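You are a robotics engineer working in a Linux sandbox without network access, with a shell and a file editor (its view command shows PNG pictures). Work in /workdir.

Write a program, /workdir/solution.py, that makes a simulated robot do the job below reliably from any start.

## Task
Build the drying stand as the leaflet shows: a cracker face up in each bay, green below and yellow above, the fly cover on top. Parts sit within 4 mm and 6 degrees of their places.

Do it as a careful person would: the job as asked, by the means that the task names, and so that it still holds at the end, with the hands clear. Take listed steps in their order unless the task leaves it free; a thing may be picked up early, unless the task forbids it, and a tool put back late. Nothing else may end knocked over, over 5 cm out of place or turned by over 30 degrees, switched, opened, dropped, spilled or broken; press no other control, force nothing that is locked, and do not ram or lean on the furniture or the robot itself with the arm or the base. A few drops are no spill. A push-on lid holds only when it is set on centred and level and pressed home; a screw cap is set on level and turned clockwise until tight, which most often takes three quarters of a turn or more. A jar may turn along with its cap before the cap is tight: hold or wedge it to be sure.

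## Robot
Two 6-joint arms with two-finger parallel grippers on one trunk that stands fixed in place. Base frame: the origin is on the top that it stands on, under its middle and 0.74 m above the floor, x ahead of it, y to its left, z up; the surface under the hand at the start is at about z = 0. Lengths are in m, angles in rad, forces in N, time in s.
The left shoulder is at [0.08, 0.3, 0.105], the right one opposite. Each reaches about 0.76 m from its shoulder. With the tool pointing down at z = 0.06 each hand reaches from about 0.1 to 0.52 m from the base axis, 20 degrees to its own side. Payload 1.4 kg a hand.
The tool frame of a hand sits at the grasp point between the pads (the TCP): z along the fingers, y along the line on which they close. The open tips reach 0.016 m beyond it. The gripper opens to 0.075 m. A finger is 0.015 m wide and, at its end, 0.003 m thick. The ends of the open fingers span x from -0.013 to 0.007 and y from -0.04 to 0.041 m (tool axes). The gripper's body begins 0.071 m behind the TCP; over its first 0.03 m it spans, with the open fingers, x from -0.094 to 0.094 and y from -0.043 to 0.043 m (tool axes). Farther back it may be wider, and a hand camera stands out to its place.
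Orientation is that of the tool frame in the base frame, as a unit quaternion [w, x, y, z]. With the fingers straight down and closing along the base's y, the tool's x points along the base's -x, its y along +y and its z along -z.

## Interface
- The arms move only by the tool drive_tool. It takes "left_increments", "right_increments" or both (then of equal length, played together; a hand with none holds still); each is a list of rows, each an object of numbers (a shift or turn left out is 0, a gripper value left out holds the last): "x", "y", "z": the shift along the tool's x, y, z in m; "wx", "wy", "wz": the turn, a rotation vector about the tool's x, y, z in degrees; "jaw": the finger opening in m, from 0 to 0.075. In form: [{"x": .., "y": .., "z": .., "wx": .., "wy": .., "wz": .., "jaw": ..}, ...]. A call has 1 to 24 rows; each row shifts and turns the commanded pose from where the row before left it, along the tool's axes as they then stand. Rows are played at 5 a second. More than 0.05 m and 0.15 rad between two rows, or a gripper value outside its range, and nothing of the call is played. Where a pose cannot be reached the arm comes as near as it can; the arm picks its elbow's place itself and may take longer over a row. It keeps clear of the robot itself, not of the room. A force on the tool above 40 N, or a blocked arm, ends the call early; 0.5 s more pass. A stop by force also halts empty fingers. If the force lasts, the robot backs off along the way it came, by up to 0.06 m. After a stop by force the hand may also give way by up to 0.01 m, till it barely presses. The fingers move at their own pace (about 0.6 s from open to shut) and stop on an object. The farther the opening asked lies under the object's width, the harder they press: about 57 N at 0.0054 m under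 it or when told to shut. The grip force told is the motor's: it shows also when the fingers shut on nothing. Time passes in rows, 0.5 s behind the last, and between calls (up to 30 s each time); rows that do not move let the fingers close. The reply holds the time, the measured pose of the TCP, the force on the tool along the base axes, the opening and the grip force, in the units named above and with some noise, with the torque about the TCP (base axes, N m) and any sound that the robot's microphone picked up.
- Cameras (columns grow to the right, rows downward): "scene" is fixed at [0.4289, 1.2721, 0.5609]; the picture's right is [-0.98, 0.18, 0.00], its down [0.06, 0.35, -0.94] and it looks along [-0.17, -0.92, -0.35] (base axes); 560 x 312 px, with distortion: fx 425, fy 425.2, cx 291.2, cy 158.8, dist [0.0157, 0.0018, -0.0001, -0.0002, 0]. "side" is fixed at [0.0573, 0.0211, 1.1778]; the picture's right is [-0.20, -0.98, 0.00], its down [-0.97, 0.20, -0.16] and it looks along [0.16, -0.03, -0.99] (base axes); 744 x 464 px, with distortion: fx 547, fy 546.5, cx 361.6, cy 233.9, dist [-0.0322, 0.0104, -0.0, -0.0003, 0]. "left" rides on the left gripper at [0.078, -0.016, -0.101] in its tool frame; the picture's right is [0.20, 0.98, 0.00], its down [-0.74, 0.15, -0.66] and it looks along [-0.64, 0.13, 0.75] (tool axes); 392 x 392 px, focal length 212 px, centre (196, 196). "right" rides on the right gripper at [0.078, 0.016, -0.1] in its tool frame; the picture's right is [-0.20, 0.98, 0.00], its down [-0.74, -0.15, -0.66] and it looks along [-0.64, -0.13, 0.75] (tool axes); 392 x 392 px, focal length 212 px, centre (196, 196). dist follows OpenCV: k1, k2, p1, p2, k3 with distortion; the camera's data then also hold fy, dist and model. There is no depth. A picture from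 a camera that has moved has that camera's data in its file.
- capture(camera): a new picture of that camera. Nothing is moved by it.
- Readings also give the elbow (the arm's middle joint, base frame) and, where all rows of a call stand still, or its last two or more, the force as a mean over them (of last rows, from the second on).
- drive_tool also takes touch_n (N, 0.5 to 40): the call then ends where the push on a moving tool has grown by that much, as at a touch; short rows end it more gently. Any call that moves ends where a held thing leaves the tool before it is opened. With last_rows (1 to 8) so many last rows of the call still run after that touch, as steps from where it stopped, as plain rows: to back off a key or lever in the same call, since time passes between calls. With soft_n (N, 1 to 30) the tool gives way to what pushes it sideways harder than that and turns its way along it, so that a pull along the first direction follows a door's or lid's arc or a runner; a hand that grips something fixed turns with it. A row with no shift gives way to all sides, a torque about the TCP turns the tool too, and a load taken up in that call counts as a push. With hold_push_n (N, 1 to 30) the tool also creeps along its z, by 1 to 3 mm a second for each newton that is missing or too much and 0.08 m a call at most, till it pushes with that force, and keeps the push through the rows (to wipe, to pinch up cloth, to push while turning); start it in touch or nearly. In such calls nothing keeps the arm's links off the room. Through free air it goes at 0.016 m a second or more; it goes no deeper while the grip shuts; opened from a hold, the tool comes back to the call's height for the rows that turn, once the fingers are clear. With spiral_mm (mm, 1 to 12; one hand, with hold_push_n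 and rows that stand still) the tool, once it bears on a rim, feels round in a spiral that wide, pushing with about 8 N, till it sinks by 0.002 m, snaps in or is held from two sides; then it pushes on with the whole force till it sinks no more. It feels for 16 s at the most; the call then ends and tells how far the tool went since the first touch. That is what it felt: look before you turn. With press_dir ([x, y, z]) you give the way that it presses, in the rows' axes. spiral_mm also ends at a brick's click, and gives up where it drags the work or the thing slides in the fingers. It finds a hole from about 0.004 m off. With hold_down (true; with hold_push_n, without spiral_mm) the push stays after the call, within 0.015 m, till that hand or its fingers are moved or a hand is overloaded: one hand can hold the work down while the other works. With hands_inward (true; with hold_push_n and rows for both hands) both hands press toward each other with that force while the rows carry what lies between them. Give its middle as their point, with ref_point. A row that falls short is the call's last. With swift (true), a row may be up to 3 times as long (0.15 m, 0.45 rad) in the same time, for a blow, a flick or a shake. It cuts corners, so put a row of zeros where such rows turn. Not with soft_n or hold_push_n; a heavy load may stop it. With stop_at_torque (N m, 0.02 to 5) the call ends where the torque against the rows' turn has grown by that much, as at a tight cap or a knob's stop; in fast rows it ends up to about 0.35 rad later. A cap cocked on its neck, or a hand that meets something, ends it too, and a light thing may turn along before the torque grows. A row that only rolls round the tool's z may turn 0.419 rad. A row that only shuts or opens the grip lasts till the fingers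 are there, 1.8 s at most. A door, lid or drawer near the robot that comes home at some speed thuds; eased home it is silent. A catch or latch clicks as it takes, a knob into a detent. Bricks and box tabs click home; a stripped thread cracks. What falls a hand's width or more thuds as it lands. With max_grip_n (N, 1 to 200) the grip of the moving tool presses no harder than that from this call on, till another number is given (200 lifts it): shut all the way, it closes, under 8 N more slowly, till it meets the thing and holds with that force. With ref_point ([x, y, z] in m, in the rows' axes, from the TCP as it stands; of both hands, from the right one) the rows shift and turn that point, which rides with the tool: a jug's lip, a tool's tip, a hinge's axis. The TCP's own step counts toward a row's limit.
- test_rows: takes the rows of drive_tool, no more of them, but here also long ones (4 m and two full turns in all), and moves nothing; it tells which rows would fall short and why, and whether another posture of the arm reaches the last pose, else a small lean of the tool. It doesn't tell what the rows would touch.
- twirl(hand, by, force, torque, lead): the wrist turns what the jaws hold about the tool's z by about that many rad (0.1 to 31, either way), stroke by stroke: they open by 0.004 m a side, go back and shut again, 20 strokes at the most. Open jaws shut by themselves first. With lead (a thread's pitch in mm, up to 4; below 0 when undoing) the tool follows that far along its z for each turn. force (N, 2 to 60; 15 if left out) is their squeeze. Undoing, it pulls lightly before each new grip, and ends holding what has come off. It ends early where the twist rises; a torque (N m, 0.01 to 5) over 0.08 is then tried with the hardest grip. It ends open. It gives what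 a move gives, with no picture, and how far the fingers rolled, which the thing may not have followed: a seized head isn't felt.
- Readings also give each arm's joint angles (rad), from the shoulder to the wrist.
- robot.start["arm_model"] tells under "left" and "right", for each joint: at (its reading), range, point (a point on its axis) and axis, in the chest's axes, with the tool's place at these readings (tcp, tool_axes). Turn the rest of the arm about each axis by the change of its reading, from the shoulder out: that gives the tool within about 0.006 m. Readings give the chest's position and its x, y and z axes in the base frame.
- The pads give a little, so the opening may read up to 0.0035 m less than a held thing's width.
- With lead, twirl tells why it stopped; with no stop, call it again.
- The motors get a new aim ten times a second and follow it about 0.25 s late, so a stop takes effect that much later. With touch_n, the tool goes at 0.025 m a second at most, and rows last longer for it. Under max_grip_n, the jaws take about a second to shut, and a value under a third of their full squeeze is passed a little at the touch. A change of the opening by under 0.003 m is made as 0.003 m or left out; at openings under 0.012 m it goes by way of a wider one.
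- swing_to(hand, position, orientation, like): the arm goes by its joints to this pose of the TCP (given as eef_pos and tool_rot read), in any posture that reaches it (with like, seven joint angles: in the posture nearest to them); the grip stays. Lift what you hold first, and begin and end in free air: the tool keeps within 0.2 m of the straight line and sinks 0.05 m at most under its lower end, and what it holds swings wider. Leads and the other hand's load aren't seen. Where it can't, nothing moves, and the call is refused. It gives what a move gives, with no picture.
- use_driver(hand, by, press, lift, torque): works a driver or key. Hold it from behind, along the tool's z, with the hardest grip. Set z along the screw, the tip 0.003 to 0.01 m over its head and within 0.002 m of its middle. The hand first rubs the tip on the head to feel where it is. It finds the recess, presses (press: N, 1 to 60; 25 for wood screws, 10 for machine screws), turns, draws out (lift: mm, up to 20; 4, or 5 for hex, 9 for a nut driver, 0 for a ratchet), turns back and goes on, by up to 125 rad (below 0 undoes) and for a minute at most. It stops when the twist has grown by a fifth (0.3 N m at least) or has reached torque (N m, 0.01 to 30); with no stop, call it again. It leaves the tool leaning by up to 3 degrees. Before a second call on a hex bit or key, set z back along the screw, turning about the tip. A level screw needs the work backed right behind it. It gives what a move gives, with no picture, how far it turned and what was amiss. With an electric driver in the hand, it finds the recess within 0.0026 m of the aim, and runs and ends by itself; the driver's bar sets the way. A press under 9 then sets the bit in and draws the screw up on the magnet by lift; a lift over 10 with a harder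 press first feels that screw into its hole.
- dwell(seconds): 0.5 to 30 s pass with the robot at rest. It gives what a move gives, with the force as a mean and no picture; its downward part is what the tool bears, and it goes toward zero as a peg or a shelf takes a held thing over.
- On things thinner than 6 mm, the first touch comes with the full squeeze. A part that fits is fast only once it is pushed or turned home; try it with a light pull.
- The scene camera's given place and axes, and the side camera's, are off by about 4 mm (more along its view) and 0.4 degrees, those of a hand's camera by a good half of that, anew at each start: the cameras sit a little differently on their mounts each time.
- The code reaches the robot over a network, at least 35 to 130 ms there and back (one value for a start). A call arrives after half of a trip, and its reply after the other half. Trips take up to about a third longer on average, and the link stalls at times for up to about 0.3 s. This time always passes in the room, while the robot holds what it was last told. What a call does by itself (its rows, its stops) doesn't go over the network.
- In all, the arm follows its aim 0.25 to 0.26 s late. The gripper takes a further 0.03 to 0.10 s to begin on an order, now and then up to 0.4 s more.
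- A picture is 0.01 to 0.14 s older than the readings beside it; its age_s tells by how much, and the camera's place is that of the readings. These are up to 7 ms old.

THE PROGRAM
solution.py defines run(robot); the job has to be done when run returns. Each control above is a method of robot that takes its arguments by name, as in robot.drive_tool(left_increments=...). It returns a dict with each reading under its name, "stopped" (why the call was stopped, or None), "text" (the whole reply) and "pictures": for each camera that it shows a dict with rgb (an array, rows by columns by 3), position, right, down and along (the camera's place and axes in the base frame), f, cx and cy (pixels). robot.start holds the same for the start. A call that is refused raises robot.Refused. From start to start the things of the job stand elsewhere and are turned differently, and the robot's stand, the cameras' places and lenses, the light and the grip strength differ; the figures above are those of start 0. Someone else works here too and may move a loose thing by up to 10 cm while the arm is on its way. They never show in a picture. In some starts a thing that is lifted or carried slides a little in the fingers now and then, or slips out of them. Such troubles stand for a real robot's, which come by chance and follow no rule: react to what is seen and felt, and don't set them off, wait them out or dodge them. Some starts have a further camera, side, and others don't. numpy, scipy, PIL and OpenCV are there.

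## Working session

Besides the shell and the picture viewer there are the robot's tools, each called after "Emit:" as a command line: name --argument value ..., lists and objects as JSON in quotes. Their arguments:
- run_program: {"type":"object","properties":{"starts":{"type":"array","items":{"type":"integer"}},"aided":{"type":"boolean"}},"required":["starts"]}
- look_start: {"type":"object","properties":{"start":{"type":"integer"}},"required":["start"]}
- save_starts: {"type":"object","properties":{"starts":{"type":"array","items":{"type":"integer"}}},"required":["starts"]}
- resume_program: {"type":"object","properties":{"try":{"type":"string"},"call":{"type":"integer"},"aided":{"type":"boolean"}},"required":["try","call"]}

Start 0 reads:
t: 0.0
left_eef_pos: [0.3936, 0.2963, 0.1114]
left_tool_rot: [-0.019, 0.0, 1.0, -0.003]
left_ft_force: [0.6, -0.2, -0.5]
left_ft_torque: [0.01, 0.0, 0.03]
left_gripper_width: 0.075
left_finger_force: 0.1
left_joint angles: [0.007, 0.449, 0.0, 1.333, 1.396, 1.566, 0.007]
left_elbow: [0.195, 0.2991, 0.343]
right_eef_pos: [0.3967, -0.297, 0.1187]
right_tool_rot: [-0.02, 0.002, 1.0, 0.002]
right_ft_force: [-1.6, -0.3, 0.0]
right_ft_torque: [-0.02, 0.01, 0.0]
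right_gripper_width: 0.075
right_finger_force: 0.1
right_joint angles: [0.005, 0.466, 0.0, 1.283, 1.433, 1.567, 0.009]
right_elbow: [0.1981, -0.2991, 0.3409]
chest position: [0.0, -0.0001, 0.1049]
chest axes: [[1.0, 0.0, 0.0], [0.0, 1.0, 0.0], [0.0, 0.0, 1.0]]
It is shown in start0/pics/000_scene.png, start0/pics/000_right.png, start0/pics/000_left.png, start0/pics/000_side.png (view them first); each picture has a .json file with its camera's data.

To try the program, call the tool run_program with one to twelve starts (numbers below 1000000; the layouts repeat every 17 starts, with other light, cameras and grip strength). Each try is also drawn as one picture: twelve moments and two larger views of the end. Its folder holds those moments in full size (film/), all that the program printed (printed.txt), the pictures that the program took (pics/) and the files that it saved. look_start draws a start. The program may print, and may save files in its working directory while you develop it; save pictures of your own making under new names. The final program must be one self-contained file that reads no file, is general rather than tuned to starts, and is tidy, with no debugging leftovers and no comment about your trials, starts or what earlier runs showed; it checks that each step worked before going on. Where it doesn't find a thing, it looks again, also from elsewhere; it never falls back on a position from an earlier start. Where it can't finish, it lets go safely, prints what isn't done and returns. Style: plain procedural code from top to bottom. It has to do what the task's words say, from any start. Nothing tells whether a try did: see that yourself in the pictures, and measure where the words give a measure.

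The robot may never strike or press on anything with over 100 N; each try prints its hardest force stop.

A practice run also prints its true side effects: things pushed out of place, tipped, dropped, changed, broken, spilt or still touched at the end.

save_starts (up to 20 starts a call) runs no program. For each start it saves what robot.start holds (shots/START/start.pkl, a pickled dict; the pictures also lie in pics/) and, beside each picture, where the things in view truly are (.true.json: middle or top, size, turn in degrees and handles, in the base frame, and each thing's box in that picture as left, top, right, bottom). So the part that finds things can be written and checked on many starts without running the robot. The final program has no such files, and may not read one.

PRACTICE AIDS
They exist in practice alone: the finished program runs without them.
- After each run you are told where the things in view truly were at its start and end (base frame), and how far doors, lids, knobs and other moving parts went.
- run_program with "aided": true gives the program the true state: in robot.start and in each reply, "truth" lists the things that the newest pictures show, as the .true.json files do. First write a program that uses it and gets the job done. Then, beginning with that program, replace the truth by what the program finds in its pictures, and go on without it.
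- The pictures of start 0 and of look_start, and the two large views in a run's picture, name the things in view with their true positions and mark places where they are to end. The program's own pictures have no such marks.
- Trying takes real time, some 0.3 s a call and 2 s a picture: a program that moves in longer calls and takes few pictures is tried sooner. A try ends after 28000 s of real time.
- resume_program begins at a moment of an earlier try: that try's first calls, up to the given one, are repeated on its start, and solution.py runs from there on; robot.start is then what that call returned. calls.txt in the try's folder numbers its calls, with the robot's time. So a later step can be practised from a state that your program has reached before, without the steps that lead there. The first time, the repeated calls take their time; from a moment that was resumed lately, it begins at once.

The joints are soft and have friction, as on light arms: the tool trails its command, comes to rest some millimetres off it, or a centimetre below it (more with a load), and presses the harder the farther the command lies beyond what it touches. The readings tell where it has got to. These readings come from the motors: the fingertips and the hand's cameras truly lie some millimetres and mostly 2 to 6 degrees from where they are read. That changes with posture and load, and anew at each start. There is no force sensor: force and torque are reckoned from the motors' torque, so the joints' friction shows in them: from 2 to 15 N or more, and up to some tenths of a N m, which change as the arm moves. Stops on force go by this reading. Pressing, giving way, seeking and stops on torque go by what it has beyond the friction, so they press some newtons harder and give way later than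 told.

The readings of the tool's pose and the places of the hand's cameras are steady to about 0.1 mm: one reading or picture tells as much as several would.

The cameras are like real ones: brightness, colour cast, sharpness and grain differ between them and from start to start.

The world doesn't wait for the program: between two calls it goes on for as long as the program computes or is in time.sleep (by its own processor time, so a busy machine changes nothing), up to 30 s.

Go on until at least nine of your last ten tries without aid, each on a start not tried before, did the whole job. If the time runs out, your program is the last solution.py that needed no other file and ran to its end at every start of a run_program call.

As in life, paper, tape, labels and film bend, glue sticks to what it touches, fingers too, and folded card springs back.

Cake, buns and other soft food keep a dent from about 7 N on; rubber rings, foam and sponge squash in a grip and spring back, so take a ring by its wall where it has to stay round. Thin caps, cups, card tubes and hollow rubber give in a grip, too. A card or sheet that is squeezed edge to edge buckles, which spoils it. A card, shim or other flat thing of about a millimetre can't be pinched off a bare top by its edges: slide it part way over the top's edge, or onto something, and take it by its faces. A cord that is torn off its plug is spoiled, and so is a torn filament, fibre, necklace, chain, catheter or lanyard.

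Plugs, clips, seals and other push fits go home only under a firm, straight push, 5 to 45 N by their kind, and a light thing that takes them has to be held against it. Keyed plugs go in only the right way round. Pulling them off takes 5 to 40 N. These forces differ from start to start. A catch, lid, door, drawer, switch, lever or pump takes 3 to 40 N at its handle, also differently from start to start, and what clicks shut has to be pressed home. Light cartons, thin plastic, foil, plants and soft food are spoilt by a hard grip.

```bash
cd /workdir; ls -laR . | head -50; cat start0/pics/*.json; nproc; free -g; python3 --version
```

```text
.:
total 16
drwxr-xr-x  4 agent agent 4096 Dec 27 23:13 .
drwxr-xr-x 22 root  root  4096 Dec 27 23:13 ..
drwxr-xr-x  2 agent agent 4096 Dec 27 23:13 pics
drwxr-xr-x  3 agent agent 4096 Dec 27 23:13 start0

./pics:
total 8
drwxr-xr-x 2 agent agent 4096 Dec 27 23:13 .
drwxr-xr-x 4 agent agent 4096 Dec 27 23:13 ..

./start0:
total 12
drwxr-xr-x 3 agent agent 4096 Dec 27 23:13 .
drwxr-xr-x 4 agent agent 4096 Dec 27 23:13 ..
drwxr-xr-x 2 agent agent 4096 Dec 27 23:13 pics

./start0/pics:
total 1132
drwxr-xr-x 2 agent agent   4096 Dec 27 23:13 .
drwxr-xr-x 3 agent agent   4096 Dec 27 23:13 ..
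-rw-r--r-- 1 agent agent    198 Jan  1  1970 000_left.json
-rw-r--r-- 1 agent agent 189885 Jan  1  1970 000_left.png
-rw-r--r-- 1 agent agent    199 Jan  1  1970 000_right.json
-rw-r--r-- 1 agent agent 179386 Jan  1  1970 000_right.png
-rw-r--r-- 1 agent agent    275 Jan  1  1970 000_scene.json
-rw-r--r-- 1 agent agent 256048 Jan  1  1970 000_scene.png
-rw-r--r-- 1 agent agent    275 Jan  1  1970 000_side.json
-rw-r--r-- 1 agent agent 501305 Jan  1  1970 000_side.png
{"position": [0.3191, 0.2808, 0.2154], "right": [-0.2046, 0.9789, 0.0038], "down": [0.7627, 0.1569, 0.6273], "along": [0.6135, 0.1312, -0.7787], "f": 211.9, "cx": 196.0, "cy": 196.0, "age_s": 0.026}{"position": [0.3223, -0.2809, 0.2227], "right": [0.204, 0.9789, -0.0033], "down": [0.7635, -0.157, 0.6265], "along": [0.6128, -0.1302, -0.7794], "f": 211.9, "cx": 196.0, "cy": 196.0, "age_s": 0.019}{"position": [0.4289, 1.2721, 0.5609], "right": [-0.984, 0.1783, 0.0], "down": [0.063, 0.3478, -0.9354], "along": [-0.1668, -0.9204, -0.3535], "f": 425.0, "cx": 291.2, "cy": 158.8, "fy": 425.2, "dist": [0.0157, 0.0018, -0.0001, -0.0002, 0], "model": "radial", "age_s": 0.024}{"position": [0.0573, 0.0211, 1.1778], "right": [-0.2044, -0.9789, 0.0], "down": [-0.9658, 0.2017, -0.163], "along": [0.1596, -0.0333, -0.9866], "f": 547.0, "cx": 361.6, "cy": 233.9, "fy": 546.5, "dist": [-0.0322, 0.0104, -0.0, -0.0003, 0], "model": "radial", "age_s": 0.044}2
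               total        used        free      shared  buff/cache   available
Mem:               3           0           3           0           0           3
Swap:              0           0           0
Python 3.13.15
```

View /workdir/start0/pics/000_scene.png

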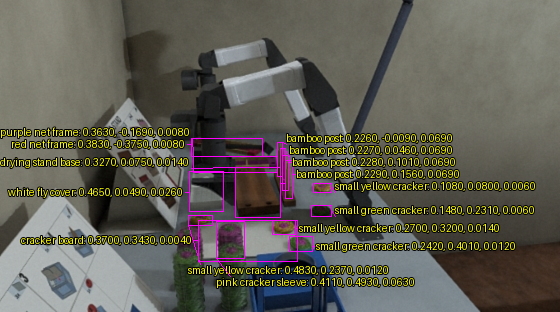

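View /workdir/start0/pics/000_side.png

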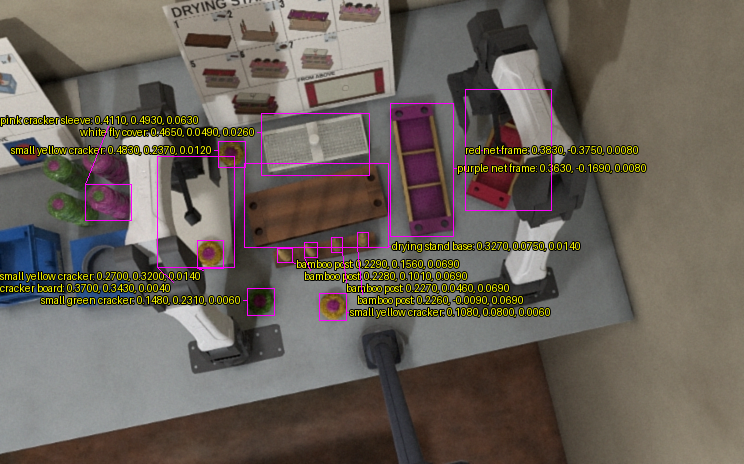

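View /workdir/start0/pics/000_left.png

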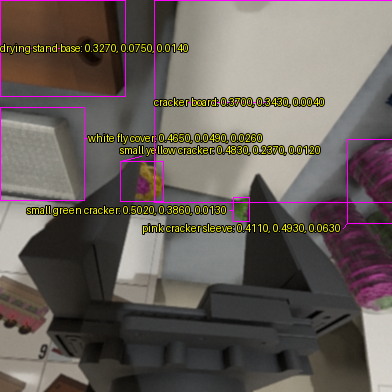

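View /workdir/start0/pics/000_right.png

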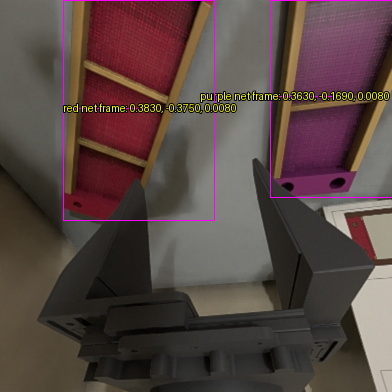

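Emit:
save_starts --starts '[0,1,2,3,4,5,6,7,8,9,10,11,12,13,14,15,16]'

```text
shots/0: start.pkl, pics/000_scene.true.json, pics/000_right.true.json, pics/000_left.true.json, pics/000_side.true.json
shots/1: start.pkl, pics/000_scene.true.json, pics/000_right.true.json, pics/000_left.true.json, pics/000_side.true.json
shots/2: start.pkl, pics/000_scene.true.json, pics/000_right.true.json, pics/000_left.true.json, pics/000_side.true.json
shots/3: start.pkl, pics/000_scene.true.json, pics/000_right.true.json, pics/000_left.true.json, pics/000_side.true.json
shots/4: start.pkl, pics/000_scene.true.json, pics/000_right.true.json, pics/000_left.true.json, pics/000_side.true.json
shots/5: start.pkl, pics/000_scene.true.json, pics/000_right.true.json, pics/000_left.true.json, pics/000_side.true.json
shots/6: start.pkl, pics/000_scene.true.json, pics/000_right.true.json, pics/000_left.true.json, pics/000_side.true.json
shots/7: start.pkl, pics/000_scene.true.json, pics/000_right.true.json, pics/000_left.true.json, pics/000_side.true.json
shots/8: start.pkl, pics/000_scene.true.json, pics/000_right.true.json, pics/000_left.true.json, pics/000_side.true.json
shots/9: start.pkl, pics/000_scene.true.json, pics/000_right.true.json, pics/000_left.true.json, pics/000_side.true.json
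shots/10: start.pkl, pics/000_scene.true.json, pics/000_right.true.json, pics/000_left.true.json, pics/000_side.true.json
shots/11: start.pkl, pics/000_scene.true.json, pics/000_right.true.json, pics/000_left.true.json, pics/000_side.true.json
shots/12: start.pkl, pics/000_scene.true.json, pics/000_right.true.json, pics/000_left.true.json, pics/000_side.true.json
shots/13: start.pkl, pics/000_scene.true.json, pics/000_right.true.json, pics/000_left.true.json, pics/000_side.true.json
shots/14: start.pkl, pics/000_scene.true.json, pics/000_right.true.json, pics/000_left.true.json, pics/000_side.true.json
shots/15: start.pkl, pics/000_scene.true.json, pics/000_right.true.json, pics/000_left.true.json, pics/000_side.true.json
shots/16: start.pkl, pics/000_scene.true.json, pics/000_right.true.json, pics/000_left.true.json, pics/000_side.true.json
```

```bash
cd /workdir; ls shots/0 shots/0/pics; cat shots/0/pics/000_side.true.json | python3 -m json.tool | tr -d ' \n' | sed 's/},{/}\n{/g'; echo; python3 -c "
import pickle
s=pickle.load(open('shots/0/start.pkl','rb'))
for k,v in s.items():
    if k=='pictures':
        for c,p in v.items(): print(c,{a:(b if a!='rgb' else b.shape) for a,b in p.items()})
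    else: print(k,v)
"
```

```text
shots/0:
pics
start.pkl

shots/0/pics:
000_left.json
000_left.png
000_left.true.json
000_right.json
000_right.png
000_right.true.json
000_scene.json
000_scene.png
000_scene.true.json
000_side.json
000_side.png
000_side.true.json
{"time_s":0.0,"things":[{"name":"dryingstandbase","centre":[0.327,0.075,0.014],"size":[0.292,0.116,0.028],"yaw":-88.0,"tilt":0,"foot_top_z":[0.0,0.028],"box":[244,163,388,247]}
{"name":"bamboopost","centre":[0.229,0.156,0.069],"size":[0.021,0.021,0.127],"yaw":-91.0,"tilt":0,"foot_top_z":[0.005,0.132],"box":[277,248,292,262]}
{"name":"bamboopost","centre":[0.228,0.101,0.069],"size":[0.021,0.021,0.127],"yaw":-91.0,"tilt":0,"foot_top_z":[0.005,0.132],"box":[304,242,317,257]}
{"name":"bamboopost","centre":[0.227,0.046,0.069],"size":[0.021,0.021,0.127],"yaw":-91.0,"tilt":0,"foot_top_z":[0.005,0.132],"box":[331,237,342,252]}
{"name":"bamboopost","centre":[0.226,-0.009,0.069],"size":[0.021,0.021,0.127],"yaw":-91.0,"tilt":0,"foot_top_z":[0.005,0.132],"box":[357,232,368,247]}
{"name":"purplenetframe","centre":[0.363,-0.169,0.008],"size":[0.292,0.092,0.016],"yaw":-3.0,"tilt":0,"foot_top_z":[0.0,0.016],"box":[390,103,453,236]}
{"name":"smallgreencracker","centre":[0.242,0.401,0.012],"size":[0.055,0.055,0.012],"yaw":-59.0,"tilt":13,"foot_top_z":[-0.002,0.026]}
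{"name":"smallgreencracker","centre":[0.148,0.231,0.006],"size":[0.055,0.055,0.012],"yaw":118.0,"tilt":0,"foot_top_z":[0.0,0.012],"box":[247,288,274,315]}
{"name":"smallgreencracker","centre":[0.502,0.386,0.013],"size":[0.055,0.055,0.012],"yaw":159.0,"tilt":15,"foot_top_z":[-0.002,0.027]}
{"name":"rednetframe","centre":[0.383,-0.375,0.008],"size":[0.292,0.092,0.016],"yaw":146.0,"tilt":0,"foot_top_z":[0.0,0.016],"box":[465,89,551,210]}
{"name":"smallyellowcracker","centre":[0.27,0.32,0.014],"size":[0.055,0.055,0.012],"yaw":174.0,"tilt":0,"foot_top_z":[0.008,0.02],"box":[197,240,223,268]}
{"name":"smallyellowcracker","centre":[0.108,0.08,0.006],"size":[0.055,0.055,0.012],"yaw":12.0,"tilt":0,"foot_top_z":[0.0,0.012],"box":[319,293,346,320]}
{"name":"smallyellowcracker","centre":[0.483,0.237,0.012],"size":[0.055,0.055,0.012],"yaw":117.0,"tilt":12,"foot_top_z":[-0.002,0.025],"box":[218,141,245,167]}
{"name":"whiteflycover","centre":[0.465,0.049,0.026],"size":[0.224,0.092,0.052],"yaw":90.0,"tilt":0,"foot_top_z":[0.0,0.052],"box":[261,113,369,175]}
{"name":"crackerboard","centre":[0.37,0.343,0.004],"size":[0.165,0.245,0.008],"yaw":-96.0,"tilt":0,"foot_top_z":[0.0,0.008],"box":[157,156,234,267]}
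{"name":"pinkcrackersleeve","centre":[0.411,0.493,0.063],"size":[0.05,0.05,0.126],"yaw":-90.0,"tilt":0,"foot_top_z":[0.0,0.126],"box":[85,184,131,220]}]}
stopped None
text t: 0.0
left_eef_pos: [0.3936, 0.2963, 0.1114]
left_tool_rot: [-0.019, 0.0, 1.0, -0.003]
left_ft_force: [0.6, -0.2, -0.5]
left_ft_torque: [0.01, 0.0, 0.03]
left_gripper_width: 0.075
left_finger_force: 0.1
left_joint angles: [0.007, 0.449, 0.0, 1.333, 1.396, 1.566, 0.007]
left_elbow: [0.195, 0.2991, 0.343]
right_eef_pos: [0.3967, -0.297, 0.1187]
right_tool_rot: [-0.02, 0.002, 1.0, 0.002]
right_ft_force: [-1.6, -0.3, 0.0]
right_ft_torque: [-0.02, 0.01, 0.0]
right_gripper_width: 0.075
right_finger_force: 0.1
right_joint angles: [0.005, 0.466, 0.0, 1.283, 1.433, 1.567, 0.009]
right_elbow: [0.1981, -0.2991, 0.3409]
chest position: [0.0, -0.0001, 0.1049]
chest axes: [[1.0, 0.0, 0.0], [0.0, 1.0, 0.0], [0.0, 0.0, 1.0]]
t 0.0
left_eef_pos [0.3936, 0.2963, 0.1114]
left_tool_rot [-0.019, 0.0, 1.0, -0.003]
left_ft_force [0.6, -0.2, -0.5]
left_ft_torque [0.01, 0.0, 0.03]
left_gripper_width 0.075
left_finger_force 0.1
left_joint angles [0.007, 0.449, 0.0, 1.333, 1.396, 1.566, 0.007]
left_elbow [0.195, 0.2991, 0.343]
right_eef_pos [0.3967, -0.297, 0.1187]
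right_tool_rot [-0.02, 0.002, 1.0, 0.002]
right_ft_force [-1.6, -0.3, 0.0]
right_ft_torque [-0.02, 0.01, 0.0]
right_gripper_width 0.075
right_finger_force 0.1
right_joint angles [0.005, 0.466, 0.0, 1.283, 1.433, 1.567, 0.009]
right_elbow [0.1981, -0.2991, 0.3409]
chest position [0.0, -0.0001, 0.1049]
chest axes [[1.0, 0.0, 0.0], [0.0, 1.0, 0.0], [0.0, 0.0, 1.0]]
scene {'position': array([0.4289, 1.2721, 0.5609]), 'right': array([-0.984 ,  0.1783,  0.    ]), 'down': array([ 0.063 ,  0.3478, -0.9354]), 'along': array([-0.1668, -0.9204, -0.3535]), 'f': 425.0, 'cx': 291.2, 'cy': 158.8, 'fy': 425.2, 'dist': array([ 0.0157,  0.0018, -0.0001, -0.0002,  0.    ]), 'model': 'radial', 'age_s': 0.024, 'rgb': (312, 560, 3)}
right {'position': array([ 0.3223, -0.2809,  0.2227]), 'right': array([ 0.204 ,  0.9789, -0.0033]), 'down': array([ 0.7635, -0.157 ,  0.6265]), 'along': array([ 0.6128, -0.1302, -0.7794]), 'f': 211.9, 'cx': 196.0, 'cy': 196.0, 'age_s': 0.019, 'rgb': (392, 392, 3)}
left {'position': array([0.3191, 0.2808, 0.2154]), 'right': array([-0.2046,  0.9789,  0.0038]), 'down': array([0.7627, 0.1569, 0.6273]), 'along': array([ 0.6135,  0.1312, -0.7787]), 'f': 211.9, 'cx': 196.0, 'cy': 196.0, 'age_s': 0.026, 'rgb': (392, 392, 3)}
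side {'position': array([0.0573, 0.0211, 1.1778]), 'right': array([-0.2044, -0.9789,  0.    ]), 'down': array([-0.9658,  0.2017, -0.163 ]), 'along': array([ 0.1596, -0.0333, -0.9866]), 'f': 547.0, 'cx': 361.6, 'cy': 233.9, 'fy': 546.5, 'dist': array([-0.0322,  0.0104, -0.    , -0.0003,  0.    ]), 'model': 'radial', 'age_s': 0.044, 'rgb': (464, 744, 3)}
arm_model {'left': {'at': [0.00768, 0.44942, 0.0, 1.33378, 1.39696, 1.56591, 0.00733], 'range': [[-2.58309, 3.01942], [-1.53589, 2.05949], [0.0, 0.0], [0.03491, 3.05433], [-1.53589, 1.53589], [0.03491, 3.10669], [-2.05949, 2.05949]], 'point': [[0.06, 0.3, -0.0409], [0.08, 0.2998, 0.0], [0.08, 0.2998, 0.0], [0.1947, 0.2989, 0.2378], [0.4468, 0.297, 0.2448], [0.4834, 0.2968, 0.1694], [0.4426, 0.2969, 0.1356]], 'axis': [[0.0, 0.0, -1.0], [0.0076, 1.0, 0.0], [0.0, 0.0, 0.0], [0.0076, 1.0, 0.0], [0.0076, 1.0, 0.0], [0.9992, -0.0076, -0.0386], [0.0386, 0.0046, 0.9992]], 'slides': [False, False, False, False, False, False, False], 'tcp': [0.3936, 0.2963, 0.0064], 'tool_axes': [[-0.9993, 0.0003, 0.0386], [0.0001, 1.0, -0.0046], [-0.0386, -0.0046, -0.9992]]}, 'right': {'at': [0.00593, 0.46513, 0.0, 1.28247, 1.43344, 1.56643, 0.00873], 'range': [[-2.58309, 3.01942], [-1.53589, 2.05949], [0.0, 0.0], [0.03491, 3.05433], [-1.53589, 1.53589], [0.03491, 3.10669], [-2.05949, 2.05949]], 'point': [[0.06, -0.3, -0.0409], [0.08, -0.2999, 0.0], [0.08, -0.2999, 0.0], [0.1984, -0.2991, 0.236], [0.4502, -0.2976, 0.252], [0.4867, -0.2974, 0.1765], [0.4458, -0.2975, 0.1427]], 'axis': [[0.0, 0.0, 1.0], [-0.006, 1.0, 0.0], [0.0, 0.0, 0.0], [-0.006, 1.0, 0.0], [-0.006, 1.0, 0.0], [-0.9992, -0.006, 0.0394], [-0.0394, 0.0041, -0.9992]], 'slides': [False, False, False, False, False, False, False], 'tcp': [0.3967, -0.2969, 0.0136], 'tool_axes': [[-0.9992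, 0.0027, 0.0394], [0.0028, 1.0, 0.004], [-0.0394, 0.0041, -0.9992]]}}
```

```bash
cd /workdir; mkdir -p v; cat > mont.py <<'E'
import sys, cv2, numpy as np
def mont(ims, cols, out, scale=1.0):
    ims=[cv2.imread(i) if isinstance(i,str) else i for i in ims]
    ims=[cv2.resize(i,None,fx=scale,fy=scale,interpolation=cv2.INTER_CUBIC if scale>1 else cv2.INTER_AREA) for i in ims]
    h=max(i.shape[0] for i in ims); w=max(i.shape[1] for i in ims)
    rows=(len(ims)+cols-1)//cols
    M=np.zeros((rows*h,cols*w,3),np.uint8)
    for k,i in enumerate(ims):
        r,c=divmod(k,cols); M[r*h:r*h+i.shape[0],c*w:c*w+i.shape[1]]=i
    cv2.imwrite(out,M)
if __name__=='__main__':
    mont(sys.argv[4:],int(sys.argv[2]),sys.argv[1],float(sys.argv[3]))
E
python3 -c "
import cv2
i=cv2.imread('shots/0/pics/000_side.png')
cv2.imwrite('v/a.png',cv2.resize(i[0:330,140:560],None,fx=3.5,fy=3.5,interpolation=cv2.INTER_CUBIC))
"
python3 mont.py v/b.png 3 0.8 shots/{1,2,3,4,5,6,7,8,9}/pics/000_side.png
python3 mont.py v/c.png 3 0.8 shots/{10,11,12,13,14,15,16}/pics/000_side.png
```

```text
(no output)
```

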